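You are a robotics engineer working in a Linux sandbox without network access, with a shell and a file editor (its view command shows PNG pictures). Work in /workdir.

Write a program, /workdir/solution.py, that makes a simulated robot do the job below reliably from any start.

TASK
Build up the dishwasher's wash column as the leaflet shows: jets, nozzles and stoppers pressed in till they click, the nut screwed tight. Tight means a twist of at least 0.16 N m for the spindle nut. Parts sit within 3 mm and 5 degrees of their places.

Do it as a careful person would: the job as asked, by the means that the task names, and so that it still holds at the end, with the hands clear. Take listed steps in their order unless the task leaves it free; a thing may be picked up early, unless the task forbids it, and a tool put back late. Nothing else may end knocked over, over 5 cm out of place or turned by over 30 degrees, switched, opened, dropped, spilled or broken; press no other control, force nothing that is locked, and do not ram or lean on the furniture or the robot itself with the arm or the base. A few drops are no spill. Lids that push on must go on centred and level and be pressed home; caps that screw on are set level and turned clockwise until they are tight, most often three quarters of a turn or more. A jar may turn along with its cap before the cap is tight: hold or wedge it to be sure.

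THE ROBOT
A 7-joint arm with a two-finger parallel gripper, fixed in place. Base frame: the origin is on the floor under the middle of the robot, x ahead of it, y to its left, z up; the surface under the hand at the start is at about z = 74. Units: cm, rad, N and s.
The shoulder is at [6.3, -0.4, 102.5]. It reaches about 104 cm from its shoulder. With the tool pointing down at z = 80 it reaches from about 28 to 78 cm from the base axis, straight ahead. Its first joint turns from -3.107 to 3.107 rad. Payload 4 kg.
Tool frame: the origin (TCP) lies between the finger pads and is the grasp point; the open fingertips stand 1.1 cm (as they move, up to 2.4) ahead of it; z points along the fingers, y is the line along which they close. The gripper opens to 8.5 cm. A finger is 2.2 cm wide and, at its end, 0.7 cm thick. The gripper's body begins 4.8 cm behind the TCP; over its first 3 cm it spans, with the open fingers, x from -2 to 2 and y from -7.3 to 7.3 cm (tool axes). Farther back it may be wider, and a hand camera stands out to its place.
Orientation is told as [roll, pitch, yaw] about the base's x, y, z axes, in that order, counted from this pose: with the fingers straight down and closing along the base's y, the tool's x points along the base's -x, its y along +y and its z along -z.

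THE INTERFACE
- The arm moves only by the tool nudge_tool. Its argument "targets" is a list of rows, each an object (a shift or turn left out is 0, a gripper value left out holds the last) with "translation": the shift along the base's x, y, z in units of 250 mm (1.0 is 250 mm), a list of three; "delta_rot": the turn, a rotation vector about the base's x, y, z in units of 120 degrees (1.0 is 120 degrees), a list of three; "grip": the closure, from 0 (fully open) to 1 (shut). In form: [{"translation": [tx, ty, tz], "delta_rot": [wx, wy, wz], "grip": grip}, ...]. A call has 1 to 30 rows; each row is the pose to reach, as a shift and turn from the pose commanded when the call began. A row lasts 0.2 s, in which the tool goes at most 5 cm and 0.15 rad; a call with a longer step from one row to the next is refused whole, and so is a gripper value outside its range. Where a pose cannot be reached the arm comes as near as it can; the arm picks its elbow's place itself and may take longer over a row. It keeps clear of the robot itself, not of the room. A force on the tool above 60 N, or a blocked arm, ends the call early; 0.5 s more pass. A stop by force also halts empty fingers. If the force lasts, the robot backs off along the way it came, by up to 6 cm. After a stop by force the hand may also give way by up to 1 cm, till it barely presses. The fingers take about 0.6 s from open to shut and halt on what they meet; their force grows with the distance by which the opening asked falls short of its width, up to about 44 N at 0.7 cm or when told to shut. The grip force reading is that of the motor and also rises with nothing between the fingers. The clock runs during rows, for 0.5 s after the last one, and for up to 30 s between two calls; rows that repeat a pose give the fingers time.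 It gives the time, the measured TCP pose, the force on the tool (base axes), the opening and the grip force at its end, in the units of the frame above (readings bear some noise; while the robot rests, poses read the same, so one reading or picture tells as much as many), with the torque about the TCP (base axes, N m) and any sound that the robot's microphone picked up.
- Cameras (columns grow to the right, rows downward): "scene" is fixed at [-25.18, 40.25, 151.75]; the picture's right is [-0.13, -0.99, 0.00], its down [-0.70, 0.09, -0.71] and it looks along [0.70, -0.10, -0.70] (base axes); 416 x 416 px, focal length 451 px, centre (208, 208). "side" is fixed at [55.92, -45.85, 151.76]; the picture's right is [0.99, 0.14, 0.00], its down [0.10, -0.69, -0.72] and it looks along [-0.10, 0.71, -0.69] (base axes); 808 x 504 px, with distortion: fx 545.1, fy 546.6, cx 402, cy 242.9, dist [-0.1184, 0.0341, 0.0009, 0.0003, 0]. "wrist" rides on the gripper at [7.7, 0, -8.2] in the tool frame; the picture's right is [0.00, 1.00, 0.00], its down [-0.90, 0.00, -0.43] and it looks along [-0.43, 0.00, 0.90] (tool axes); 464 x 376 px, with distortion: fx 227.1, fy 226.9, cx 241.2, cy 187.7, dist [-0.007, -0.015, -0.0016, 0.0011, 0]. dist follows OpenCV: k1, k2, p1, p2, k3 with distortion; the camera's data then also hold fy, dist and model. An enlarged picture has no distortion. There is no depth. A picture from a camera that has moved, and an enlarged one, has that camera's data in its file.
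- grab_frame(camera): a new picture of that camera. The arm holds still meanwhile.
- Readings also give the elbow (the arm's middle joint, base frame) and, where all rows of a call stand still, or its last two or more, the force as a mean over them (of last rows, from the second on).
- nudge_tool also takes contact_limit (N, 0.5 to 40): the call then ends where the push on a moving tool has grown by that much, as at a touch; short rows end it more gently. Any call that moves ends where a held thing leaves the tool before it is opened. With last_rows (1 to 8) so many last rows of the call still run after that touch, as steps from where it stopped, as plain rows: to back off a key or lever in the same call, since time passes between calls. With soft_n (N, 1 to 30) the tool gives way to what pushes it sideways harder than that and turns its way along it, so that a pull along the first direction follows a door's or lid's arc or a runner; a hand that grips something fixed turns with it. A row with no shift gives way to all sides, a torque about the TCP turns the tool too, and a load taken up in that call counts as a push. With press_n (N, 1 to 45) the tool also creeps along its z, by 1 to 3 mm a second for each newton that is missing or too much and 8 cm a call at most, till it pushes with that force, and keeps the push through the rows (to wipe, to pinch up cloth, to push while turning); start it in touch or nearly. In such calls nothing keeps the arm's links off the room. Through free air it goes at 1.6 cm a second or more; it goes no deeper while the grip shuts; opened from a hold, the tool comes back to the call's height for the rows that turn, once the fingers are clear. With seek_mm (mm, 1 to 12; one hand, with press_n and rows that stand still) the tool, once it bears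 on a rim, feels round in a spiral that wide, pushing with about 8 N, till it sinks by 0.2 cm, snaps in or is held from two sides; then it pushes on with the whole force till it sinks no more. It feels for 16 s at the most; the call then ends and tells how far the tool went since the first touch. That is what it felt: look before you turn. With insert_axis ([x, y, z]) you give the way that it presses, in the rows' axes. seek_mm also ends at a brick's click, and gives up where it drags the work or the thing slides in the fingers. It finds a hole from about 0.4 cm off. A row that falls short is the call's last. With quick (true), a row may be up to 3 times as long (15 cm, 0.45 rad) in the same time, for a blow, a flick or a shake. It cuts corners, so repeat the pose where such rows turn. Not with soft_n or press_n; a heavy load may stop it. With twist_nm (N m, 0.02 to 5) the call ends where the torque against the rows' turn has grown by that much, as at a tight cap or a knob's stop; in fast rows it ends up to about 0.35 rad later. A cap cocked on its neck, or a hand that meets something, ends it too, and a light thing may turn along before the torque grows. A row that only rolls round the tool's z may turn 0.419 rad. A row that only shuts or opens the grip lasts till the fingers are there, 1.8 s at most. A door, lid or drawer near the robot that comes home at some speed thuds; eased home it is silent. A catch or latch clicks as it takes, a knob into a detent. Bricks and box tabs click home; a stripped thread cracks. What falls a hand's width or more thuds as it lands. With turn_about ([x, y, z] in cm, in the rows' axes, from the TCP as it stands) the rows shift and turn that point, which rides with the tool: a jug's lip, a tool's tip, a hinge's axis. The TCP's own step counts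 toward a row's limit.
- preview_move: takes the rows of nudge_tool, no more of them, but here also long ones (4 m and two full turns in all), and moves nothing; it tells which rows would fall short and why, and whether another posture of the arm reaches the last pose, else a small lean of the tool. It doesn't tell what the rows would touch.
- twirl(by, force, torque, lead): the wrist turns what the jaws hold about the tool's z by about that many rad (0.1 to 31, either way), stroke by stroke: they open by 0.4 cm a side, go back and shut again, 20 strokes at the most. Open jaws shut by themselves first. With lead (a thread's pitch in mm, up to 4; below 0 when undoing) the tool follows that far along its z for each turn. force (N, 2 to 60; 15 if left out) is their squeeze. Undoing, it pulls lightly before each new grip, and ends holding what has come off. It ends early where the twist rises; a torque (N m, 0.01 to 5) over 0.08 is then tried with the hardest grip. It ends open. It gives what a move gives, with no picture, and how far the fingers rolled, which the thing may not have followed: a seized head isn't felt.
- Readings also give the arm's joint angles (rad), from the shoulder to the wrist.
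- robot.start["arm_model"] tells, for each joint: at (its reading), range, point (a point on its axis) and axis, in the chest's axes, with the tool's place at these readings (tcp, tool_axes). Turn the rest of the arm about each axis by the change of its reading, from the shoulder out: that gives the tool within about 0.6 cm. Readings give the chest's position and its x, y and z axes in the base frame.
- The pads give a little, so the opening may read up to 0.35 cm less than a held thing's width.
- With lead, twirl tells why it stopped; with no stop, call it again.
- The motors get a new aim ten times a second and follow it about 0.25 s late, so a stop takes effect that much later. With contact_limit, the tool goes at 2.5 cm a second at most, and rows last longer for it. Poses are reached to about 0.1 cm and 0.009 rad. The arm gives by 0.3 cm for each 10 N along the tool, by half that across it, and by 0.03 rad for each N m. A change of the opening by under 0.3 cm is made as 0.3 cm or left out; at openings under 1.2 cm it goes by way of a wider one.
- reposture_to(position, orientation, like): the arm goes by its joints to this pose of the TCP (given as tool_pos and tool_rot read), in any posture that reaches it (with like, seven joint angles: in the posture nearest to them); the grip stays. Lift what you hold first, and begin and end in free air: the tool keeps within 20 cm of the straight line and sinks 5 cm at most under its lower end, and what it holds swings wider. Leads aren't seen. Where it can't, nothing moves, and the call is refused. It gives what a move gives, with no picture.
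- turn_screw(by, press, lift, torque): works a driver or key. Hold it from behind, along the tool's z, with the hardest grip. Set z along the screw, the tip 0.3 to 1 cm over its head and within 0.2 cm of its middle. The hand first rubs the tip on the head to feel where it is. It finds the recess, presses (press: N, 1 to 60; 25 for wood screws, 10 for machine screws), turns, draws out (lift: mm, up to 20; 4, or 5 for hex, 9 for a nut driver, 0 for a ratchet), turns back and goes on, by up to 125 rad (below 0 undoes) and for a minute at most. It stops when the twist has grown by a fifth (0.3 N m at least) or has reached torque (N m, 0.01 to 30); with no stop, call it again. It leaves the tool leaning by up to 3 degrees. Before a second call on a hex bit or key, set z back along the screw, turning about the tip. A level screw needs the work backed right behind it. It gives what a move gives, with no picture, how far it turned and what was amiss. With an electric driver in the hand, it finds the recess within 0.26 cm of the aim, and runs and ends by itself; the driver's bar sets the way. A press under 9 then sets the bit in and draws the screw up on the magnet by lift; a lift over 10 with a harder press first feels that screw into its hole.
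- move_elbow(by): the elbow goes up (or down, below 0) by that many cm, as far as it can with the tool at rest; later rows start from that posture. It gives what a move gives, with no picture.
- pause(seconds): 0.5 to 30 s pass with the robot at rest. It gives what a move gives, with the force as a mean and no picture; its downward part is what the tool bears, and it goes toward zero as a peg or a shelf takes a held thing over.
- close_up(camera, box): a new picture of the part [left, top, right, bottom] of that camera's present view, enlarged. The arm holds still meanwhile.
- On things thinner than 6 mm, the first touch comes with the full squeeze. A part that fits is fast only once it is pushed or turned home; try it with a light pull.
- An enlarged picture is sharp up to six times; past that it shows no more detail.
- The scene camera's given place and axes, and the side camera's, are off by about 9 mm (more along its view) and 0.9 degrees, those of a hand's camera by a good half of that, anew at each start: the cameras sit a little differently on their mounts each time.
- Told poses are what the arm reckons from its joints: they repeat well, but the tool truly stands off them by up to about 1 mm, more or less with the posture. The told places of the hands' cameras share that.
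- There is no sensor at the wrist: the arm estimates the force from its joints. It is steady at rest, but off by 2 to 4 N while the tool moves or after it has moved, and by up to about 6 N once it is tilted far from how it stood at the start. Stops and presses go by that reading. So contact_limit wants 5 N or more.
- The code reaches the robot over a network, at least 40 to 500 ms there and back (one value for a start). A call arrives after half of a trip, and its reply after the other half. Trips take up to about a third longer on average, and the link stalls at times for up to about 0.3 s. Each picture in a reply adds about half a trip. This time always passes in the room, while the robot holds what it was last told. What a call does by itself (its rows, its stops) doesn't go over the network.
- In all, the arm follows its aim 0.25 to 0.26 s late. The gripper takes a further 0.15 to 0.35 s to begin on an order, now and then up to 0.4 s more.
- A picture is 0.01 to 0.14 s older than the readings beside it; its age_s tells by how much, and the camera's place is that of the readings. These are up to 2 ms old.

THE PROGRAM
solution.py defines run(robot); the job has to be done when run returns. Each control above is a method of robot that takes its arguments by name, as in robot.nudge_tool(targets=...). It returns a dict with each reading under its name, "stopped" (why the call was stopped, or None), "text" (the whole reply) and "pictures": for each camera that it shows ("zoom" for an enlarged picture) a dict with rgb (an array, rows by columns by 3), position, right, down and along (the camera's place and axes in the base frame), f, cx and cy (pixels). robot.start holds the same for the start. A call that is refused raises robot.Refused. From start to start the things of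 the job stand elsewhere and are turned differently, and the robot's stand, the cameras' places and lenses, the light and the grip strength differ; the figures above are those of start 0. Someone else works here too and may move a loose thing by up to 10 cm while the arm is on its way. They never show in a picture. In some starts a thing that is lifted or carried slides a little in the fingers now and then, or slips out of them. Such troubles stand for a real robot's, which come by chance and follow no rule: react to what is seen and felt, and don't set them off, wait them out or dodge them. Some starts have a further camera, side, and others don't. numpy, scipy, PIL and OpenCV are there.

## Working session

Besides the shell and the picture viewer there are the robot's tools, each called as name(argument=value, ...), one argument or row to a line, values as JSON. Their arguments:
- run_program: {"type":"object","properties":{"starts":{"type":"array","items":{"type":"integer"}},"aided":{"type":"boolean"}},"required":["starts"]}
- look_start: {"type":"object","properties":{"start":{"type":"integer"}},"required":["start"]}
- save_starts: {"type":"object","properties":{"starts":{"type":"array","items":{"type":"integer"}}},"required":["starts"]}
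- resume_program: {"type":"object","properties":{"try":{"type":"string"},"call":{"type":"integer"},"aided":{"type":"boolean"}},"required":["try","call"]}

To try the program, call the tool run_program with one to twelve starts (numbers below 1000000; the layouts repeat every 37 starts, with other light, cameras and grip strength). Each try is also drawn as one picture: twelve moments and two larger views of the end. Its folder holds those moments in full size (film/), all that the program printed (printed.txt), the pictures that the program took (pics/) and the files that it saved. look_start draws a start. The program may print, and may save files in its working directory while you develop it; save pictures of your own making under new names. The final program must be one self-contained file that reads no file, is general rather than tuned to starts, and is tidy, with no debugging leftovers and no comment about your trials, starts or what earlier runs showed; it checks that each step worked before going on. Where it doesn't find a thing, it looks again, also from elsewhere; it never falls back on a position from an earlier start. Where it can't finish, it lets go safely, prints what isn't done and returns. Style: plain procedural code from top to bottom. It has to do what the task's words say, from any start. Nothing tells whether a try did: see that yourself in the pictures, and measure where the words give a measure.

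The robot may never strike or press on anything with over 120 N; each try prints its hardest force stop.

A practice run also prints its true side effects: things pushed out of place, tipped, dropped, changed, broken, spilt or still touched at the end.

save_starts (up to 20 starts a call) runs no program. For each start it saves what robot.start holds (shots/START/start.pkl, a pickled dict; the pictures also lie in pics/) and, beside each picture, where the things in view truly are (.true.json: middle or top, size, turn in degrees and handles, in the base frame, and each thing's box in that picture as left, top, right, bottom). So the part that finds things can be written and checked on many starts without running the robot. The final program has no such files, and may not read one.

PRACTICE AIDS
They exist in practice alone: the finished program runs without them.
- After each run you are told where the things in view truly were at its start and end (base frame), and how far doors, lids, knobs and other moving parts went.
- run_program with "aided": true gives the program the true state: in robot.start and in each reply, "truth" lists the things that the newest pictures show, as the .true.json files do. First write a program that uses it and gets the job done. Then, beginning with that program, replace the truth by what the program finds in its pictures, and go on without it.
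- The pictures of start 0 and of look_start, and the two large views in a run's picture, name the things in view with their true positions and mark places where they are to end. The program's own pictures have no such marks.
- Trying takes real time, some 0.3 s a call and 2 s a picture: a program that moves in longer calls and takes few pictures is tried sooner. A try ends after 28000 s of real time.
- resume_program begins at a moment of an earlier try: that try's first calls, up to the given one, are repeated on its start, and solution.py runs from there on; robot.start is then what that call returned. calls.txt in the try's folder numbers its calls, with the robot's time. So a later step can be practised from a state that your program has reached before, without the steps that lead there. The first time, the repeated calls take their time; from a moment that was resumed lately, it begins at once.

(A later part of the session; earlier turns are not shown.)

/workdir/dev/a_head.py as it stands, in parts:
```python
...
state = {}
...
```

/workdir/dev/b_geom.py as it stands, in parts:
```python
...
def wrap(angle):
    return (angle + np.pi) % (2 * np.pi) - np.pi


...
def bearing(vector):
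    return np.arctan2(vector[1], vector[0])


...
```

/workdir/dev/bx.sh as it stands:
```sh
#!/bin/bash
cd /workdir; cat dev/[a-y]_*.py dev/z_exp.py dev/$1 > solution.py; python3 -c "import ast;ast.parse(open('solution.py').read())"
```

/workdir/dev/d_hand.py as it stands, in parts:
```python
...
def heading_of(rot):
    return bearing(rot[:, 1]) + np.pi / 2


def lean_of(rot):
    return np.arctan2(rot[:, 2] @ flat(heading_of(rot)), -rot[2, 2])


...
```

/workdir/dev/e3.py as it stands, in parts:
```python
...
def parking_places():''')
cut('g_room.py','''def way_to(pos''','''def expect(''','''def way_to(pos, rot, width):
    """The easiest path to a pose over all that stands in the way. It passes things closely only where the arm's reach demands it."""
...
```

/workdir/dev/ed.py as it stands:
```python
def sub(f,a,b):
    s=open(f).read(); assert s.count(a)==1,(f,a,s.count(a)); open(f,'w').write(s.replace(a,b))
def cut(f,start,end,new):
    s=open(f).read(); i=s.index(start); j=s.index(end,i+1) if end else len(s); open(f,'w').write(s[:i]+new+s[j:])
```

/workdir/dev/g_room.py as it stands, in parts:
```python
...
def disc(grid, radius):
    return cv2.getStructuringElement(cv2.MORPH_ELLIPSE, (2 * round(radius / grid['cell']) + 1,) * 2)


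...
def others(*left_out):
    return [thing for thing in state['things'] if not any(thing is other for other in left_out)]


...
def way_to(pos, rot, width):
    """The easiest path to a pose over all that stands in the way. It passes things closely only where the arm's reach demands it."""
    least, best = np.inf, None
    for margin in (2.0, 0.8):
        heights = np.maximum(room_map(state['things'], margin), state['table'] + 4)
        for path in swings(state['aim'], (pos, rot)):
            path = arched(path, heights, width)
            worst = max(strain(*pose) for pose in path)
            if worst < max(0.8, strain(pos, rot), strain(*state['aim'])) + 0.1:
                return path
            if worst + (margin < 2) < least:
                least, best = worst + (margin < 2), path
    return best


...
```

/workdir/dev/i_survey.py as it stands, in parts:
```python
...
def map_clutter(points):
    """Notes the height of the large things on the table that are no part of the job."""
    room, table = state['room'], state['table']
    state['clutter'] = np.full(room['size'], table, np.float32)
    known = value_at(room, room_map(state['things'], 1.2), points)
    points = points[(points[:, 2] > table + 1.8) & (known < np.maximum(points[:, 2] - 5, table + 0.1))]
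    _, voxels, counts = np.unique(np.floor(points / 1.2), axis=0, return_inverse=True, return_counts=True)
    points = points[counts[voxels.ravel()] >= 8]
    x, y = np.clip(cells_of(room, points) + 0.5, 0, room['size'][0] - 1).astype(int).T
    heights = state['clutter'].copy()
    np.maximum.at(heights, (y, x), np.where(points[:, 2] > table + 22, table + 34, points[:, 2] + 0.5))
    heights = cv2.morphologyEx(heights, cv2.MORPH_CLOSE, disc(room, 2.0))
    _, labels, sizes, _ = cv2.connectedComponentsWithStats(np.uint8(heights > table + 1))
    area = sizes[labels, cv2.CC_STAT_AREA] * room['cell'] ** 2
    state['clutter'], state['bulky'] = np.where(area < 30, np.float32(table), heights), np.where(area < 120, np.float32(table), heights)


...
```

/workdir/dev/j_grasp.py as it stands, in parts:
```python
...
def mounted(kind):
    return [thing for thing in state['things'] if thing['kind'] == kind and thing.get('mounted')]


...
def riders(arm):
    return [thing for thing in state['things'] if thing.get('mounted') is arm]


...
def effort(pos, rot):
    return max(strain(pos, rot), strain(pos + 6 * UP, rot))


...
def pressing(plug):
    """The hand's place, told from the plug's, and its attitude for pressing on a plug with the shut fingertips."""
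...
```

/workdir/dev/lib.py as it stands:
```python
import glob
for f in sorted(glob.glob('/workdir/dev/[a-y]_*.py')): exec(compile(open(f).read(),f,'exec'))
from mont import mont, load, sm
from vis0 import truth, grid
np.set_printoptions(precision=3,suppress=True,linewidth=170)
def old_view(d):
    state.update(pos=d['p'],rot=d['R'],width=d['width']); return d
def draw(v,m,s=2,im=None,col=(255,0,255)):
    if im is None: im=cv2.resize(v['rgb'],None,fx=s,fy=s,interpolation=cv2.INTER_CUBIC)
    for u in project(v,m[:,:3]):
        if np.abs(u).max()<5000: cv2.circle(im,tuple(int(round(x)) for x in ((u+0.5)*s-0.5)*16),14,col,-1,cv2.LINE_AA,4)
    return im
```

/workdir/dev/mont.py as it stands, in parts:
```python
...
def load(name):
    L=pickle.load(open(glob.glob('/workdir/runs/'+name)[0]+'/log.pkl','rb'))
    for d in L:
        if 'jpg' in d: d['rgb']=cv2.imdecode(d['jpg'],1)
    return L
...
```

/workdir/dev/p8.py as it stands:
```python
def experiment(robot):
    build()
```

```bash
cd /workdir/dev; cat > e4.py <<'EOF'
from ed import *
sub('g_room.py','''            if worst + (margin < 2) < least:
                least, best = worst + (margin < 2), path
''','''            if worst < least:
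                least, best = worst, path
        if least < 2:
            break
''')
sub('i_survey.py','''    heights = cv2.morphologyEx(heights, cv2.MORPH_CLOSE, disc(room, 2.0))
''','''    heights = cv2.morphologyEx(heights, cv2.MORPH_CLOSE, disc(room, 2.0))
    heights = np.minimum(heights, cv2.medianBlur(heights, 5) + 6)
''')
EOF
python3 e4.py; cat > t44.py <<'EOF'
from lib import *
import pickle,sys
for f in sorted(glob.glob('/workdir/runs/032*')):
    L=pickle.load(open(f+'/log.pkl','rb')); state.update(L[-1]['state']); state['clutter']=L[-1]['clutter']
    out=[]
    for arm in ('rinse arm','wash arm'):
      for a in mounted(arm):
        for p in riders(a):
            o,r=pressing(p); out.append('%.0f:%.0f/%.0f %.1f'%(p['spot'][0],np.degrees(lean_of(r)),np.degrees(wrap(heading_of(r)-bearing(a['rot']@p['spot']))),effort(p['pos']+o,r)))
        state['things']=others(a,*riders(a))
    print(f[-8:],' | '.join(out))
EOF
python3 t44.py; grep -E "sight_hole|dyaw" ../runs/032_start77/out.txt | head -3; awk '$2>=845 && $2<=900' ../runs/032_start74/out.txt | cut -c1-150;  awk '$2>=850 && $2<=885' ../runs/032_start85/out.txt | cut -c1-150
```

```text
_start15 -13:0/-30 0.0 | -6:0/-30 0.0 | 6:0/150 0.0 | 13:0/170 0.3 | 14:0/-120 0.0 | -14:0/60 0.0 | 10:0/-120 0.0 | -10:0/60 0.0 | -5:0/160 0.0 | 5:0/-20 0.0
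_start38 13:0/36 0.0 | -13:0/-144 0.0 | 6:0/36 0.0 | -6:0/-144 0.0 | -14:0/-54 0.0 | 14:0/146 0.2 | -10:0/-54 0.0 | -5:0/-34 0.0 | 5:0/146 0.0 | 10:0/126 0.1
_start39 -14:0/122 0.0 | 14:11/-18 0.5
_start41 13:0/-28 0.2 | 6:0/-28 0.0 | -13:0/152 0.0 | -6:0/152 0.0 | -14:0/-117 0.0 | 14:0/63 0.0 | -10:0/-117 0.0 | -5:0/-37 0.0 | 5:0/163 0.0 | 10:0/63 0.0
_start74 13:0/58 0.0 | -13:0/-122 0.0 | 6:0/58 0.0 | -6:0/-122 0.0 | -14:0/-31 0.0 | 14:0/149 0.1 | -10:0/-31 0.0 | -5:0/-31 0.0 | 5:0/149 0.0 | 10:0/149 0.0
_start77 -13:0/132 0.0 | 13:11/-48 0.0 | 6:0/-48 0.0 | -6:0/132 0.0 | -14:0/-138 0.0 | 14:0/42 0.0 | 10:0/42 0.0 | 5:0/162 0.0 | -5:0/-18 0.0 | -10:0/-138 0.0
_start79 13:11/-25 0.0 | 6:0/-45 0.0 | -6:0/135 0.0 | -13:0/135 0.0 | -14:0/-137 0.0 | 14:0/43 0.0 | 5:0/163 0.0 | 10:0/43 0.0 | -5:0/-37 0.0 | -10:0/-137 0.0
_start80 -6:0/138 0.0 | 6:0/-42 0.1 | -13:0/138 0.0 | 13:11/-2 0.3 | -14:0/-132 0.0 | 14:0/48 0.0 | 10:0/48 0.0 | 5:0/148 0.0 | -5:0/-32 0.0 | -10:0/-132 0.0
_start84 13:0/-102 0.0 | -13:0/78 0.0 | 6:0/-102 0.0 | -6:0/78 0.0 | -14:0/168 0.0 | 14:11/-12 0.0 | -5:0/168 0.0 | 10:0/-12 0.0 | 5:0/-12 0.0 | -10:0/168 0.0
_start85 -13:11/3 0.0 | 13:0/-177 0.0 | -6:0/3 0.0 | 6:0/-177 0.0 | -14:0/94 0.0 | 14:11/-66 0.0 | -5:0/154 0.0 | 10:0/-86 0.1 | 5:0/-26 0.0 | -10:0/94 0.0
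_start86 -6:0/133 0.0 | 13:23/-47 0.0 | 6:11/-47 0.0 | -13:0/133 0.0 | -14:0/-138 0.0 | 14:0/42 0.3 | 10:0/42 0.0 | 5:0/162 0.0 | -5:0/-38 0.0 | -10:0/-138 0.0
_start87 13:0/-44 0.2 | 6:0/-44 0.0 | -6:0/136 0.0 | -13:0/136 0.0 | -14:0/-135 0.0 | 14:0/45 0.0 | 10:0/45 0.0 | 5:0/165 0.0 | -10:0/-135 0.0 | -5:0/-35 0.0
  528 372     arm wash arm share 0.83 d [-0.    0.08 -0.  ] dyaw 0.05 off 0.05 #131
  545 387     arm wash arm share 0.78 d [ 0.01 -0.01 -0.01] dyaw -0.37 off -0.31 #136
  627 438     arm wash arm share 0.86 d [-0.07 -0.07 -0.01] dyaw -0.07 off -0.39 #144
 1257 845    .press  p [42.25, 24.2, 88.59] F [0.2, -0.6, 14.1] w 0.00 27.10 stop  snap
 1257 845    press True [-0.02  0.03 -0.23] [0.2, -0.6, 14.1]
 1259 847 MOUNT ring
 1259 847   > search
 1259 847   plan ring seat [25.36 33.25 74.8 ] tilt 0 lean 0 -0 head 0 w 3.20 4.60 cost 0.76 0.00 short 0 
 1263 850     fit refit_loose ring share 0.99 d [ 0.01 -0.02  0.12] turn [-0.  0. -0.] #199
 1271 855    rise 0.02
 1274 858     held d [ 0.04  0.   -0.19] y -0.01 0 [0.89, 0.89] #200
 1275 859    taken w 3.08 held [-0.06  0.    2.33] lean -0 [0.85, 0.89, 0.89] #200
 1275 859   seat [0. 0. 9.] lean -0 head -2 short 0.00
 1277 861    .feel_in  p [32.47, 32.84, 86.05] F [1.2, 1.7, 0.4] w 0.00 27.40 stop stopped in row 4: the held thing left the tool; th 
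 1277 861 !! SETBACK in travel stopped in row 4: the held thing left the tool; the commanded pose is now the measured one [32.41 32.83 86.05] w 0.00 [
 1277 861   > regain
 1278 862   > search
 1284 868   identify ring [27.31 31.63 74.7 ] share 0.89 [27.28 31.65 74.95] [ 0. -0.  1.] #203
 1284 868   plan ring seat [27.28 31.65 74.8 ] tilt 0 lean 0 -0 head 79 w 3.20 4.60 cost 0.78 0.00 short 0 
 1291 872     fit refit_loose ring share 0.95 d [-0.03  0.01  0.11] turn [-0. -0. -0.] #204
 1297 875    rise 0.01
 1299 878     held d [ 0.07  0.   -0.16] y 0.00 -0 [0.93, 0.93] #205
 1300 879    taken w 3.18 held [-0.07  0.    2.32] lean -0 [0.89, 0.93, 0.93] #205
 1300 879   seat [0. 0. 9.] lean -0 head -2 short 0.00
 1305 882     held d [-0.  0.  0.] y 0.00 0 [0.9, 0.9] #206
 1308 884    .feel_in 7 p [47.86, 27.45, 90.54] F [1.9, -0.2, 1.8] w 3.18 36.80 stop stopped in row 6: the force on the tool changed by 
 1311 885    seek  | stopped in row 2: it sank and bears again, or is held from two sides; the commanded pose is now the measured one [47.85, 27.44, 8
 1311 885    fed h 0.88 sag 0.00 
 1314 889     fit sits ring share 0.84 d [0.04 0.01 0.15] turn [0. 0. 0.] #207
 1314 889    sits True
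 1314 889 MOUNT nut
 1314 889   > search
 1314 889   plan nut seat [59.36 14.88 75.17] tilt 1 lean 0 0 head -76 w 3.20 4.60 cost 0.52 0.00 short 0 
 1318 892     fit refit_loose nut share 0.77 d [-0.03 -0.   -0.01] turn [-0.  0.  0.] #209
 1324 897     held d [-0.07  0.    0.08] y 0.00 1 [0.66, 0.66] #210
 1325 898    taken w 3.18 held [-0.05  0.    2.64] lean 1 [0.9, 0.66, 0.66] #210
 1325 898   seat [0.  0.  9.8] lean 1 head -2 short 0.00
 1309 854    .press  p [34.91, 40.55, 85.11] F [-3.4, -0.1, 30.4] w 1.36 30.60 stop  snap
 1309 854    press True [ 0.04  0.09 -1.02] [-3.4, -0.1, 30.4]
 1314 857 MOUNT nozzle
 1314 857   > search
 1314 857   plan nozzle PARK [59.01  8.82 75.09] tilt 90 lean 0 0 head 34 w 2.20 2.64 cost 0.81 0.31 short  
 1324 861     fit refit_loose nozzle share 0.90 d [0.34 0.27 0.15] turn [0. 0. 0.] #199
 1327 863 !! SETBACK in touch_down stopped in row 6: the force on the tool changed by as much as was asked; the commanded pose now lies on the row's l
 1327 863   > regain
 1329 864   > search
 1329 864   plan nozzle PARK [59.28  9.02 75.09] tilt 90 lean 0 0 head -138 w 2.26 2.70 cost 0.88 0.09 short  
 1340 870     fit refit_loose nozzle share 0.89 d [0.06 0.06 0.18] turn [ 0.  0. -0.] #200
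 1346 874    rise 0.05
 1350 877    taken w 2.25 held [ 0.23 -0.32  1.75] lean -85 [0.84, 0.87, 0.87] #200
 1350 877   > park
```

```bash
cd /workdir/dev; ./bx.sh p8.py
```

```text
(no output)
```

run_program(
  starts=[39,113,75,78,81,82,83,88,90,91,92,93],
)

```text
start 39: the program ran to its end; ended at 1820 s after 1021 calls; force stops 0; side effects: none; picture: runs/033_start39/film.png
truly, at the start (base frame, cm): wash column middle [50.6, 39.4, 81.1], turned 58.0 degrees; filter cup middle [41.5, 53.5, 76.1], turned -12.0 degrees; filter cup middle [67.0, 30.6, 76.1], turned 43.0 degrees; drain bung middle [74.7, 28.5, 76.2], turned -89.0 degrees; slip ring middle [32.7, 51.7, 74.8], turned 144.0 degrees; slip ring middle [66.2, 11.8, 74.8], turned -63.0 degrees; spacer bush middle [40.5, 45.7, 74.8], turned 153.0 degrees; wash arm middle [27.9, 61.9, 76.5], turned 45.0 degrees; rinse arm middle [73.2, 16.6, 76.2], turned 45.0 degrees; wash jet middle [24.9, 45.0, 75.2], turned 67.0 degrees; wash jet middle [18.2, 44.8, 74.8], turned -88.0 degrees; wash jet middle [17.1, 68.4, 74.8], turned -135.0 degrees; wash jet middle [26.8, 67.9, 74.8], turned 5.0 degrees; arm stopper middle [27.4, 73.7, 75.0], turned 105.0 degrees; arm stopper middle [41.7, 65.8, 75.6], turned -45.0 degrees; rinse nozzle middle [64.3, 14.5, 75.1], turned -85.0 degrees
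truly, at the end (base frame, cm): wash column middle [50.6, 39.4, 81.1], turned 58.0 degrees; filter cup middle [53.0, 45.4, 76.5], turned -77.0 degrees; filter cup middle [46.3, 34.8, 76.5], turned -91.0 degrees; drain bung middle [54.6, 36.9, 76.6], turned 42.0 degrees; slip ring middle [50.7, 39.5, 79.4], turned 44.0 degrees; slip ring middle [50.6, 39.5, 86.4], turned -111.0 degrees; spacer bush middle [50.6, 39.5, 83.2], turned 37.0 degrees; wash arm middle [50.7, 39.5, 81.1], turned 58.0 degrees; rinse arm middle [50.7, 39.5, 85.0], turned -33.0 degrees; wash jet middle [53.4, 43.9, 81.7], turned -1.0 degrees; wash jet middle [56.0, 47.9, 81.7], turned 165.0 degrees; wash jet middle [47.9, 35.1, 81.7], turned 46.0 degrees; wash jet middle [45.3, 31.0, 81.7], turned 173.0 degrees; arm stopper middle [58.4, 51.7, 81.7], turned -132.0 degrees; arm stopper middle [42.9, 27.2, 81.7], turned -19.0 degrees; rinse nozzle middle [45.2, 43.0, 85.6], turned -111.0 degrees

start 113: the program ran to its end; ended at 1682 s after 1014 calls; force stops 0; side effects: none; picture: runs/033_start113/film.png
truly, at the start (base frame, cm): wash column middle [50.6, 39.4, 81.1], turned 58.0 degrees; filter cup middle [41.5, 53.5, 76.1], turned -12.0 degrees; filter cup middle [67.0, 30.6, 76.1], turned 43.0 degrees; drain bung middle [74.7, 28.5, 76.2], turned -89.0 degrees; slip ring middle [32.7, 51.7, 74.8], turned 144.0 degrees; slip ring middle [66.2, 11.8, 74.8], turned -63.0 degrees; spacer bush middle [40.5, 45.7, 74.8], turned 153.0 degrees; wash arm middle [27.9, 61.9, 76.5], turned 45.0 degrees; rinse arm middle [73.2, 16.6, 76.2], turned 45.0 degrees; wash jet middle [24.9, 45.0, 75.2], turned 67.0 degrees; wash jet middle [18.2, 44.8, 74.8], turned -88.0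 degrees; wash jet middle [17.1, 68.4, 74.8], turned -135.0 degrees; wash jet middle [26.8, 67.9, 74.8], turned 5.0 degrees; arm stopper middle [27.4, 73.7, 75.0], turned 105.0 degrees; arm stopper middle [41.7, 65.8, 75.6], turned -45.0 degrees; rinse nozzle middle [64.3, 14.5, 75.1], turned -85.0 degrees
truly, at the end (base frame, cm): wash column middle [50.6, 39.4, 81.1], turned 58.0 degrees; filter cup middle [53.1, 45.3, 76.5], turned 38.0 degrees; filter cup middle [46.4, 34.9, 76.5], turned 57.0 degrees; drain bung middle [54.6, 36.8, 76.6], turned 33.0 degrees; slip ring middle [50.7, 39.5, 79.4], turned 66.0 degrees; slip ring middle [50.6, 39.5, 86.4], turned -110.0 degrees; spacer bush middle [50.6, 39.5, 83.2], turned 41.0 degrees; wash arm middle [50.7, 39.5, 81.1], turned 57.0 degrees; rinse arm middle [50.7, 39.5, 85.0], turned -32.0 degrees; wash jet middle [53.5, 43.9, 81.7], turned -4.0 degrees; wash jet middle [47.9, 35.1, 81.7], turned 139.0 degrees; wash jet middle [56.1, 47.9, 81.7], turned 168.0 degrees; wash jet middle [45.3, 31.1, 81.7], turned 160.0 degrees; arm stopper middle [58.5, 51.7, 81.7], turned -122.0 degrees; arm stopper middle [42.9, 27.3, 81.7], turned -137.0 degrees; rinse nozzle middle [45.2, 43.0, 85.5], turned -92.0 degrees

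start 75: the program ran to its end; ended at 2043 s after 1093 calls; force stops 0; side effects: none; picture: runs/033_start75/film.png
truly, at the start (base frame, cm): wash column middle [47.3, 18.9, 81.1], turned -126.0 degrees; filter cup middle [48.5, 47.7, 76.1], turned 87.0 degrees; filter cup middle [74.7, 20.6, 76.1], turned -180.0 degrees; drain bung middle [74.1, 10.8, 76.2], turned -72.0 degrees; slip ring middle [29.0, 29.7, 74.8], turned -45.0 degrees; slip ring middle [61.4, 5.1, 74.8], turned 122.0 degrees; spacer bush middle [31.6, 35.0, 75.2], turned -93.0 degrees; wash arm middle [27.9, 47.7, 76.5], turned 45.0 degrees; rinse arm middle [78.1, 2.8, 76.1], turned -136.0 degrees; wash jet middle [21.3, 32.1, 75.2], turned 23.0 degrees; wash jet middle [19.3, 28.7, 74.8], turned 170.0 degrees; wash jet middle [26.3, 60.9, 74.8], turned 164.0 degrees; wash jet middle [30.1, 57.4, 74.8], turned -27.0 degrees; arm stopper middle [38.2, 48.1, 75.6], turned -45.0 degrees; arm stopper middle [39.2, 53.0, 75.4], turned -35.0 degrees; rinse nozzle middle [60.3, -3.8, 75.1], turned 139.0 degrees
truly, at the end (base frame, cm): wash column middle [47.1, 19.3, 81.1], turned -123.0 degrees; filter cup middle [51.6, 23.8, 76.5], turned 89.0 degrees; filter cup middle [44.6, 13.4, 77.5], turned -64.0 degrees; drain bung middle [43.1, 21.9, 76.6], turned -83.0 degrees; slip ring middle [47.1, 19.3, 86.4], turned -107.0 degrees; slip ring middle [47.1, 19.3, 79.4], turned -157.0 degrees; spacer bush middle [47.0, 19.2, 83.2], turned -107.0 degrees; wash arm middle [47.0, 19.3, 81.1], turned 47.0 degrees; rinse arm middle [47.1, 19.3, 85.0], turned 142.0 degrees; wash jet middle [40.1, 12.1, 81.7], turned 12.0 degrees; wash jet middle [50.6, 23.1, 81.7], turned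 -45.0 degrees; wash jet middle [53.9, 26.6, 81.7], turned 118.0 degrees; wash jet middle [43.4, 15.5, 81.7], turned 152.0 degrees; arm stopper middle [57.0, 29.9, 81.7], turned -4.0 degrees; arm stopper middle [37.0, 8.8, 81.7], turned -17.0 degrees; rinse nozzle middle [36.9, 27.4, 85.6], turned 149.0 degrees
 2040 1091 ENDED Unfinished('the arms are not in line with the base')

start 78: the program ran to its end; ended at 1737 s after 920 calls; force stops 0; side effects: none; picture: runs/033_start78/film.png
truly, at the start (base frame, cm): wash column middle [42.2, 37.5, 81.1], turned -62.0 degrees; filter cup middle [33.7, 56.2, 76.1], turned -2.0 degrees; filter cup middle [64.1, 36.1, 76.1], turned 50.0 degrees; drain bung middle [69.3, 29.7, 76.2], turned -45.0 degrees; slip ring middle [20.1, 41.4, 74.8], turned 154.0 degrees; slip ring middle [54.1, 18.6, 74.8], turned -111.0 degrees; spacer bush middle [29.7, 51.6, 75.2], turned -45.0 degrees; wash arm middle [30.9, 71.9, 76.4], turned 43.0 degrees; rinse arm middle [66.1, 16.6, 76.2], turned 45.0 degrees; wash jet middle [10.0, 64.2, 74.8], turned -47.0 degrees; wash jet middle [13.6, 49.7, 75.2], turned 83.0 degrees; wash jet middle [17.3, 69.4, 74.8], turned 73.0 degrees; wash jet middle [21.3, 71.4, 74.8], turned -179.0 degrees; arm stopper middle [12.6, 67.8, 75.0], turned 97.0 degrees; arm stopper middle [34.6, 65.8, 75.6], turned -45.0 degrees; rinse nozzle middle [52.7, 8.7, 75.1], turned 120.0 degrees
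truly, at the end (base frame, cm): wash column middle [42.2, 37.5, 81.1], turned -62.0 degrees; filter cup middle [40.4, 43.7, 76.5], turned 77.0 degrees; filter cup middle [46.2, 32.5, 76.5], turned -107.0 degrees; drain bung middle [38.0, 35.2, 76.6], turned -138.0 degrees; slip ring middle [42.2, 37.4, 86.4], turned 158.0 degrees; slip ring middle [42.1, 37.4, 79.4], turned 161.0 degrees; spacer bush middle [42.2, 37.5, 83.2], turned -86.0 degrees; wash arm middle [42.1, 37.5, 81.1], turned 118.0 degrees; rinse arm middle [42.2, 37.4, 85.0], turned 28.0 degrees; wash jet middle [37.5, 46.3, 81.7], turned -159.0 degrees; wash jet middle [44.5, 32.8, 81.7], turned 16.0 degrees; wash jet middle [39.7, 42.1, 81.7], turned -160.0 degrees; wash jet middle [46.7, 28.6, 81.8], turned -125.0 degrees; arm stopper middle [35.4, 50.3, 81.7], turned 81.0 degrees; arm stopper middle [48.8, 24.6, 81.7], turned 133.0 degrees; rinse nozzle middle [36.5, 34.4, 85.5], turned -74.0 degrees

start 81: the program ran to its end; ended at 1861 s after 986 calls; force stops 0; side effects: none; picture: runs/033_start81/film.png
truly, at the start (base frame, cm): wash column middle [51.0, 30.4, 81.1], turned -38.0 degrees; filter cup middle [45.5, 51.7, 76.1], turned 155.0 degrees; filter cup middle [73.3, 30.0, 76.1], turned -107.0 degrees; drain bung middle [76.4, 22.6, 76.2], turned -45.0 degrees; slip ring middle [32.0, 36.3, 74.8], turned 134.0 degrees; slip ring middle [55.7, 7.6, 74.8], turned -98.0 degrees; spacer bush middle [42.6, 41.0, 74.8], turned 103.0 degrees; wash arm middle [27.9, 54.8, 76.5], turned 45.0 degrees; rinse arm middle [73.2, 9.5, 76.2], turned 45.0 degrees; wash jet middle [29.5, 49.4, 75.5], turned 145.0 degrees; wash jet middle [16.6, 50.7, 74.8], turned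 11.0 degrees; wash jet middle [34.2, 46.6, 75.2], turned 36.0 degrees; wash jet middle [30.9, 65.3, 74.8], turned -54.0 degrees; arm stopper middle [34.9, 55.5, 75.4], turned 77.0 degrees; arm stopper middle [41.7, 58.7, 75.6], turned -45.0 degrees; rinse nozzle middle [62.0, 11.8, 75.1], turned 177.0 degrees
truly, at the end (base frame, cm): wash column middle [51.0, 30.4, 81.1], turned -38.0 degrees; filter cup middle [56.7, 27.4, 76.5], turned 4.0 degrees; filter cup middle [47.0, 35.2, 76.5], turned -140.0 degrees; drain bung middle [48.1, 26.8, 76.6], turned 31.0 degrees; slip ring middle [51.1, 30.4, 79.4], turned 27.0 degrees; slip ring middle [51.0, 30.4, 86.4], turned -80.0 degrees; spacer bush middle [51.1, 30.4, 83.2], turned -66.0 degrees; wash arm middle [51.1, 30.4, 81.1], turned -38.0 degrees; rinse arm middle [51.0, 30.4, 85.0], turned 51.0 degrees; wash jet middle [43.2, 36.6, 81.8], turned 53.0 degrees; wash jet middle [47.0, 33.7, 81.7], turned -137.0 degrees; wash jet middle [58.9, 24.3, 81.7], turned -109.0 degrees; wash jet middle [55.1, 27.2, 81.7], turned -91.0 degrees; arm stopper middle [62.4, 21.5, 81.7], turned -37.0 degrees; arm stopper middle [39.7, 39.4, 81.7], turned 78.0 degrees; rinse nozzle middle [42.9, 20.3, 85.6], turned -16.0 degrees

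start 82: the program ran to its end; ended at 1437 s after 890 calls; force stops 0; side effects: none; picture: runs/033_start82/film.png
truly, at the start (base frame, cm): wash column middle [42.7, 30.8, 81.1], turned 145.0 degrees; filter cup middle [41.7, 56.6, 76.1], turned -45.0 degrees; filter cup middle [66.6, 29.9, 76.1], turned -78.0 degrees; drain bung middle [71.6, 21.1, 76.2], turned 149.0 degrees; slip ring middle [26.6, 41.7, 74.8], turned -115.0 degrees; slip ring middle [51.6, 14.2, 74.8], turned -45.0 degrees; spacer bush middle [33.2, 48.1, 75.2], turned -45.0 degrees; wash arm middle [24.4, 58.3, 76.5], turned 45.0 degrees; rinse arm middle [69.6, 13.1, 76.2], turned 45.0 degrees; wash jet middle [8.0, 45.9, 74.8], turned -65.0 degrees; wash jet middle [21.2, 40.0, 75.2], turned 59.0 degrees; wash jet middle [22.3, 64.8, 75.1], turned 136.0 degrees; wash jet middle [17.3, 64.9, 74.8], turned -12.0 degrees; arm stopper middle [30.2, 59.2, 75.4], turned 48.0 degrees; arm stopper middle [37.1, 65.1, 75.4], turned 141.0 degrees; rinse nozzle middle [63.9, 12.2, 75.1], turned 154.0 degrees
truly, at the end (base frame, cm): wash column middle [42.7, 30.8, 81.1], turned 145.0 degrees; filter cup middle [47.2, 26.2, 76.5], turned -59.0 degrees; filter cup middle [37.0, 33.3, 76.5], turned -91.0 degrees; drain bung middle [45.4, 34.7, 76.6], turned 42.0 degrees; slip ring middle [42.8, 30.8, 86.4], turned -101.0 degrees; slip ring middle [42.7, 30.8, 79.4], turned -73.0 degrees; spacer bush middle [42.7, 30.8, 83.2], turned -157.0 degrees; wash arm middle [42.7, 30.8, 81.1], turned -35.0 degrees; rinse arm middle [42.8, 30.8, 85.0], turned -125.0 degrees; wash jet middle [46.9, 27.8, 81.7], turned -122.0 degrees; wash jet middle [34.5, 36.5, 81.7], turned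 69.0 degrees; wash jet middle [38.4, 33.8, 81.7], turned -102.0 degrees; wash jet middle [50.9, 25.1, 81.7], turned -113.0 degrees; arm stopper middle [30.8, 39.1, 81.7], turned 173.0 degrees; arm stopper middle [54.6, 22.5, 81.7], turned 76.0 degrees; rinse nozzle middle [46.6, 36.1, 85.5], turned 120.0 degrees

start 83: the program ran to its end; ended at 1459 s after 901 calls; force stops 0; side effects: none; picture: runs/033_start83/film.png
truly, at the start (base frame, cm): wash column middle [40.9, 28.9, 81.1], turned -85.0 degrees; filter cup middle [33.5, 49.7, 76.1], turned -140.0 degrees; filter cup middle [64.3, 28.7, 76.1], turned 12.0 degrees; drain bung middle [63.9, 18.8, 76.2], turned 54.0 degrees; slip ring middle [18.9, 35.6, 74.8], turned 167.0 degrees; slip ring middle [52.5, 11.3, 74.8], turned -50.0 degrees; spacer bush middle [24.2, 41.0, 75.2], turned -25.0 degrees; wash arm middle [20.8, 54.8, 76.5], turned 45.0 degrees; rinse arm middle [66.1, 9.6, 76.2], turned 45.0 degrees; wash jet middle [10.3, 51.8, 75.1], turned 122.0 degrees; wash jet middle [14.2, 31.2, 74.8], turned -81.0 degrees; wash jet middle [31.1, 54.9, 75.7], turned 148.0 degrees; wash jet middle [25.3, 53.7, 75.2], turned 109.0 degrees; arm stopper middle [18.1, 65.5, 75.0], turned 40.0 degrees; arm stopper middle [22.3, 68.7, 75.0], turned 50.0 degrees; rinse nozzle middle [52.9, 0.3, 75.1], turned -167.0 degrees
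truly, at the end (base frame, cm): wash column middle [40.9, 28.9, 81.1], turned -85.0 degrees; filter cup middle [42.6, 22.7, 76.5], turned 56.0 degrees; filter cup middle [41.6, 35.2, 76.5], turned -85.0 degrees; drain bung middle [36.1, 28.5, 76.6], turned 134.0 degrees; slip ring middle [40.9, 28.8, 86.4], turned 137.0 degrees; slip ring middle [40.8, 28.9, 79.4], turned -127.0 degrees; spacer bush middle [40.8, 28.9, 83.2], turned 20.0 degrees; wash arm middle [40.8, 28.9, 81.1], turned 94.0 degrees; rinse arm middle [40.8, 28.8, 85.0], turned 5.0 degrees; wash jet middle [41.2, 23.7, 81.7], turned 4.0 degrees; wash jet middle [41.6, 18.9, 81.7], turned -67.0 degrees; wash jet middle [40.5, 34.0, 81.7], turned 179.0 degrees; wash jet middle [40.1, 38.8, 81.7], turned 148.0 degrees; arm stopper middle [39.8, 43.3, 81.7], turned -11.0 degrees; arm stopper middle [41.9, 14.4, 81.7], turned 30.0 degrees; rinse nozzle middle [34.4, 28.3, 85.5], turned 50.0 degrees

start 88: the program ran to its end; ended at 1073 s after 724 calls; force stops 0; side effects: none; picture: runs/033_start88/film.png
truly, at the start (base frame, cm): wash column middle [41.7, 31.3, 81.1], turned -146.0 degrees; filter cup middle [41.7, 56.6, 76.1], turned -45.0 degrees; filter cup middle [65.3, 29.6, 76.1], turned -78.0 degrees; drain bung middle [72.8, 26.2, 76.2], turned -45.0 degrees; slip ring middle [23.5, 40.4, 74.8], turned 107.0 degrees; slip ring middle [72.3, 3.0, 74.4], turned 18.0 degrees; spacer bush middle [29.7, 41.0, 75.2], turned 111.0 degrees; wash arm middle [24.4, 58.3, 76.5], turned 45.0 degrees; rinse arm middle [69.7, 13.1, 76.2], turned 45.0 degrees; wash jet middle [14.2, 55.6, 74.8], turned 88.0 degrees; wash jet middle [24.0, 48.1, 75.7], turned -45.0 degrees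; wash jet middle [35.6, 55.0, 75.2], turned 62.0 degrees; wash jet middle [15.6, 65.3, 74.8], turned -17.0 degrees; arm stopper middle [30.1, 49.6, 75.4], turned 0.0 degrees; arm stopper middle [22.2, 67.4, 75.0], turned 76.0 degrees; rinse nozzle middle [53.1, 6.8, 75.1], turned 93.0 degrees
truly, at the end (base frame, cm): wash column middle [41.7, 31.3, 81.1], turned -146.0 degrees; filter cup middle [37.4, 26.8, 76.5], turned -166.0 degrees; filter cup middle [47.6, 33.9, 76.5], turned -142.0 degrees; drain bung middle [39.1, 35.2, 76.6], turned -61.0 degrees; slip ring middle [23.5, 40.4, 74.8], turned 107.0 degrees; slip ring middle [41.7, 31.3, 79.4], turned 10.0 degrees; spacer bush middle [41.7, 31.3, 83.2], turned 17.0 degrees; wash arm middle [41.7, 31.3, 81.1], turned 33.0 degrees; rinse arm middle [41.7, 31.3, 85.0], turned 65.0 degrees; wash jet middle [33.4, 25.8, 81.7], turned 60.0 degrees; wash jet middle [37.4, 28.4, 81.7], turned -136.0 degrees; wash jet middle [50.1, 36.8, 81.7], turned 3.0 degrees; wash jet middle [46.1, 34.1, 81.7], turned -56.0 degrees; arm stopper middle [53.8, 39.2, 81.6], turned -92.0 degrees; arm stopper middle [29.6, 23.3, 81.7], turned 14.0 degrees; rinse nozzle middle [53.2, 7.3, 75.1], turned 80.0 degrees
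 1046 722 ENDED Unfinished('the nozzle lies where the hand cannot take it')

start 90: the program ran to its end; ended at 1673 s after 1034 calls; force stops 0; side effects: none; picture: runs/033_start90/film.png
truly, at the start (base frame, cm): wash column middle [45.8, 33.4, 81.1], turned -48.0 degrees; filter cup middle [37.5, 56.1, 76.1], turned -172.0 degrees; filter cup middle [63.9, 27.5, 76.1], turned 140.0 degrees; drain bung middle [71.1, 25.8, 76.2], turned 51.0 degrees; slip ring middle [22.5, 38.6, 74.8], turned 144.0 degrees; slip ring middle [51.6, 14.2, 74.8], turned -45.0 degrees; spacer bush middle [33.2, 48.1, 75.2], turned -45.0 degrees; wash arm middle [24.4, 58.3, 76.5], turned 45.0 degrees; rinse arm middle [69.6, 13.1, 76.2], turned 45.0 degrees; wash jet middle [14.4, 41.1, 74.8], turned 135.0 degrees; wash jet middle [19.8, 48.0, 75.2], turned -163.0 degrees; wash jet middle [19.7, 71.0, 74.8], turned 96.0 degrees; wash jet middle [31.9, 52.2, 75.2], turned -128.0 degrees; arm stopper middle [36.7, 63.6, 75.5], turned 45.0 degrees; arm stopper middle [20.7, 64.8, 75.0], turned 17.0 degrees; rinse nozzle middle [58.6, 6.9, 75.1], turned 59.0 degrees
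truly, at the end (base frame, cm): wash column middle [45.8, 33.4, 81.1], turned -48.0 degrees; filter cup middle [42.5, 39.0, 76.5], turned -141.0 degrees; filter cup middle [50.9, 29.6, 76.5], turned 43.0 degrees; drain bung middle [42.2, 30.4, 76.6], turned 178.0 degrees; slip ring middle [45.7, 33.4, 86.4], turned 143.0 degrees; slip ring middle [45.7, 33.4, 79.4], turned 63.0 degrees; spacer bush middle [45.8, 33.4, 83.2], turned -52.0 degrees; wash arm middle [45.7, 33.4, 81.1], turned -48.0 degrees; rinse arm middle [45.7, 33.4, 85.0], turned 42.0 degrees; wash jet middle [52.4, 25.9, 81.7], turned -119.0 degrees; wash jet middle [39.0, 40.8, 81.7], turned 65.0 degrees; wash jet middle [49.2, 29.5, 81.7], turned -134.0 degrees; wash jet middle [42.2, 37.2, 81.7], turned 62.0 degrees; arm stopper middle [36.0, 44.1, 81.7], turned -32.0 degrees; arm stopper middle [55.5, 22.6, 81.7], turned -51.0 degrees; rinse nozzle middle [55.4, 42.1, 85.5], turned 76.0 degrees

start 91: the program ran to its end; ended at 1605 s after 1023 calls; force stops 0; side effects: none; picture: runs/033_start91/film.png
truly, at the start (base frame, cm): wash column middle [39.2, 33.6, 81.1], turned 15.0 degrees; filter cup middle [34.2, 54.2, 76.1], turned -158.0 degrees; filter cup middle [57.1, 28.8, 76.1], turned 45.0 degrees; drain bung middle [66.8, 23.2, 76.2], turned -67.0 degrees; slip ring middle [21.6, 48.5, 74.8], turned -134.0 degrees; slip ring middle [44.5, 14.1, 74.8], turned -45.0 degrees; spacer bush middle [25.7, 43.7, 75.2], turned -177.0 degrees; wash arm middle [17.3, 58.3, 76.5], turned 45.0 degrees; rinse arm middle [62.6, 13.1, 76.2], turned 45.0 degrees; wash jet middle [15.2, 42.2, 75.2], turned -135.0 degrees; wash jet middle [7.0, 55.3, 74.8], turned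 174.0 degrees; wash jet middle [19.6, 54.5, 75.2], turned -118.0 degrees; wash jet middle [15.9, 67.5, 74.8], turned 76.0 degrees; arm stopper middle [22.1, 57.5, 75.4], turned -141.0 degrees; arm stopper middle [21.6, 70.0, 75.0], turned -153.0 degrees; rinse nozzle middle [42.3, 10.8, 75.1], turned 45.0 degrees
truly, at the end (base frame, cm): wash column middle [39.2, 33.6, 81.1], turned 15.0 degrees; filter cup middle [32.8, 33.2, 76.5], turned -126.0 degrees; filter cup middle [45.0, 36.4, 76.5], turned -36.0 degrees; drain bung middle [40.5, 29.0, 76.6], turned -42.0 degrees; slip ring middle [39.2, 33.6, 79.4], turned 132.0 degrees; slip ring middle [39.2, 33.6, 86.4], turned 58.0 degrees; spacer bush middle [39.2, 33.6, 83.2], turned 65.0 degrees; wash arm middle [39.2, 33.6, 81.1], turned 15.0 degrees; rinse arm middle [39.2, 33.6, 85.0], turned 104.0 degrees; wash jet middle [48.9, 36.1, 81.7], turned 175.0 degrees; wash jet middle [29.6, 31.1, 81.7], turned 125.0 degrees; wash jet middle [34.2, 32.3, 81.7], turned 106.0 degrees; wash jet middle [44.3, 34.9, 81.7], turned 131.0 degrees; arm stopper middle [25.2, 29.9, 81.7], turned -66.0 degrees; arm stopper middle [53.3, 37.2, 81.7], turned 120.0 degrees; rinse nozzle middle [40.7, 27.3, 85.6], turned -22.0 degrees

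start 92: the program ran to its end; ended at 1632 s after 970 calls; force stops 0; side effects: none; picture: runs/033_start92/film.png
truly, at the start (base frame, cm): wash column middle [47.2, 38.4, 81.1], turned -50.0 degrees; filter cup middle [39.1, 51.3, 76.1], turned -152.0 degrees; filter cup middle [66.5, 30.6, 76.1], turned -123.0 degrees; drain bung middle [75.1, 25.3, 76.2], turned -173.0 degrees; slip ring middle [25.4, 40.3, 74.8], turned -45.0 degrees; slip ring middle [52.7, 15.4, 74.8], turned 71.0 degrees; spacer bush middle [32.4, 36.6, 74.8], turned -145.0 degrees; wash arm middle [24.4, 58.3, 76.5], turned 45.0 degrees; rinse arm middle [74.7, 13.0, 76.0], turned 45.0 degrees; wash jet middle [12.1, 40.9, 74.8], turned 114.0 degrees; wash jet middle [16.2, 37.1, 74.8], turned -53.0 degrees; wash jet middle [40.2, 60.0, 75.2], turned -105.0 degrees; wash jet middle [18.4, 62.3, 74.8], turned 54.0 degrees; arm stopper middle [19.5, 67.6, 75.0], turned 172.0 degrees; arm stopper middle [37.5, 57.0, 75.4], turned -60.0 degrees; rinse nozzle middle [74.2, 4.2, 74.7], turned -155.0 degrees
truly, at the end (base frame, cm): wash column middle [47.2, 38.4, 81.1], turned -50.0 degrees; filter cup middle [44.2, 43.8, 76.5], turned 179.0 degrees; filter cup middle [52.1, 34.2, 76.5], turned 98.0 degrees; drain bung middle [43.6, 35.4, 76.6], turned 171.0 degrees; slip ring middle [47.2, 38.3, 86.4], turned -31.0 degrees; slip ring middle [47.2, 38.4, 79.4], turned 56.0 degrees; spacer bush middle [47.2, 38.4, 83.2], turned -139.0 degrees; wash arm middle [47.3, 38.4, 81.1], turned 130.0 degrees; rinse arm middle [47.2, 38.4, 85.0], turned 41.0 degrees; wash jet middle [43.9, 42.4, 81.7], turned -133.0 degrees; wash jet middle [40.9, 46.1, 81.7], turned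 20.0 degrees; wash jet middle [53.7, 30.7, 81.7], turned 45.0 degrees; wash jet middle [50.6, 34.4, 81.7], turned 36.0 degrees; arm stopper middle [38.0, 49.5, 81.7], turned -112.0 degrees; arm stopper middle [56.6, 27.3, 81.7], turned 29.0 degrees; rinse nozzle middle [37.3, 30.0, 85.6], turned 104.0 degrees

start 93: the program ran to its end; ended at 1635 s after 898 calls; force stops 0; side effects: none; picture: runs/033_start93/film.png
truly, at the start (base frame, cm): wash column middle [49.5, -23.0, 81.1], turned -90.0 degrees; filter cup middle [57.5, -5.1, 76.1], turned 161.0 degrees; filter cup middle [59.5, -41.5, 76.1], turned -90.0 degrees; drain bung middle [56.5, -47.2, 76.2], turned -58.0 degrees; slip ring middle [36.5, -4.5, 74.8], turned -90.0 degrees; slip ring middle [33.5, -41.2, 74.8], turned 39.0 degrees; spacer bush middle [39.2, -21.2, 74.8], turned 135.0 degrees; wash arm middle [48.5, 9.0, 76.5], turned 0.0 degrees; rinse arm middle [48.5, -55.0, 76.2], turned 0.0 degrees; wash jet middle [45.6, 16.7, 74.8], turned -120.0 degrees; wash jet middle [33.0, 2.4, 75.2], turned -140.0 degrees; wash jet middle [60.6, -0.7, 75.2], turned 138.0 degrees; wash jet middle [58.5, 17.4, 74.8], turned 175.0 degrees; arm stopper middle [52.4, -1.5, 75.4], turned -86.0 degrees; arm stopper middle [62.0, 4.4, 75.4], turned 49.0 degrees; rinse nozzle middle [30.0, -50.1, 74.7], turned -175.0 degrees
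truly, at the end (base frame, cm): wash column middle [49.5, -23.0, 81.1], turned -90.0 degrees; filter cup middle [50.8, -29.2, 76.5], turned -14.0 degrees; filter cup middle [50.8, -16.7, 76.5], turned -86.0 degrees; drain bung middle [44.8, -23.0, 76.6], turned -113.0 degrees; slip ring middle [49.5, -23.0, 86.4], turned -72.0 degrees; slip ring middle [49.5, -23.1, 79.4], turned -3.0 degrees; spacer bush middle [49.5, -23.0, 83.2], turned -66.0 degrees; wash arm middle [49.5, -23.0, 81.1], turned -90.0 degrees; rinse arm middle [49.5, -23.0, 85.0], turned 180.0 degrees; wash jet middle [49.5, -28.2, 81.7], turned 105.0 degrees; wash jet middle [49.4, -13.0, 81.7], turned 17.0 degrees; wash jet middle [49.5, -33.0, 81.7], turned -142.0 degrees; wash jet middle [49.4, -17.8, 81.8], turned 14.0 degrees; arm stopper middle [49.5, -37.5, 81.7], turned 159.0 degrees; arm stopper middle [49.4, -8.5, 81.7], turned -36.0 degrees; rinse nozzle middle [62.5, -23.0, 85.6], turned -156.0 degrees
```

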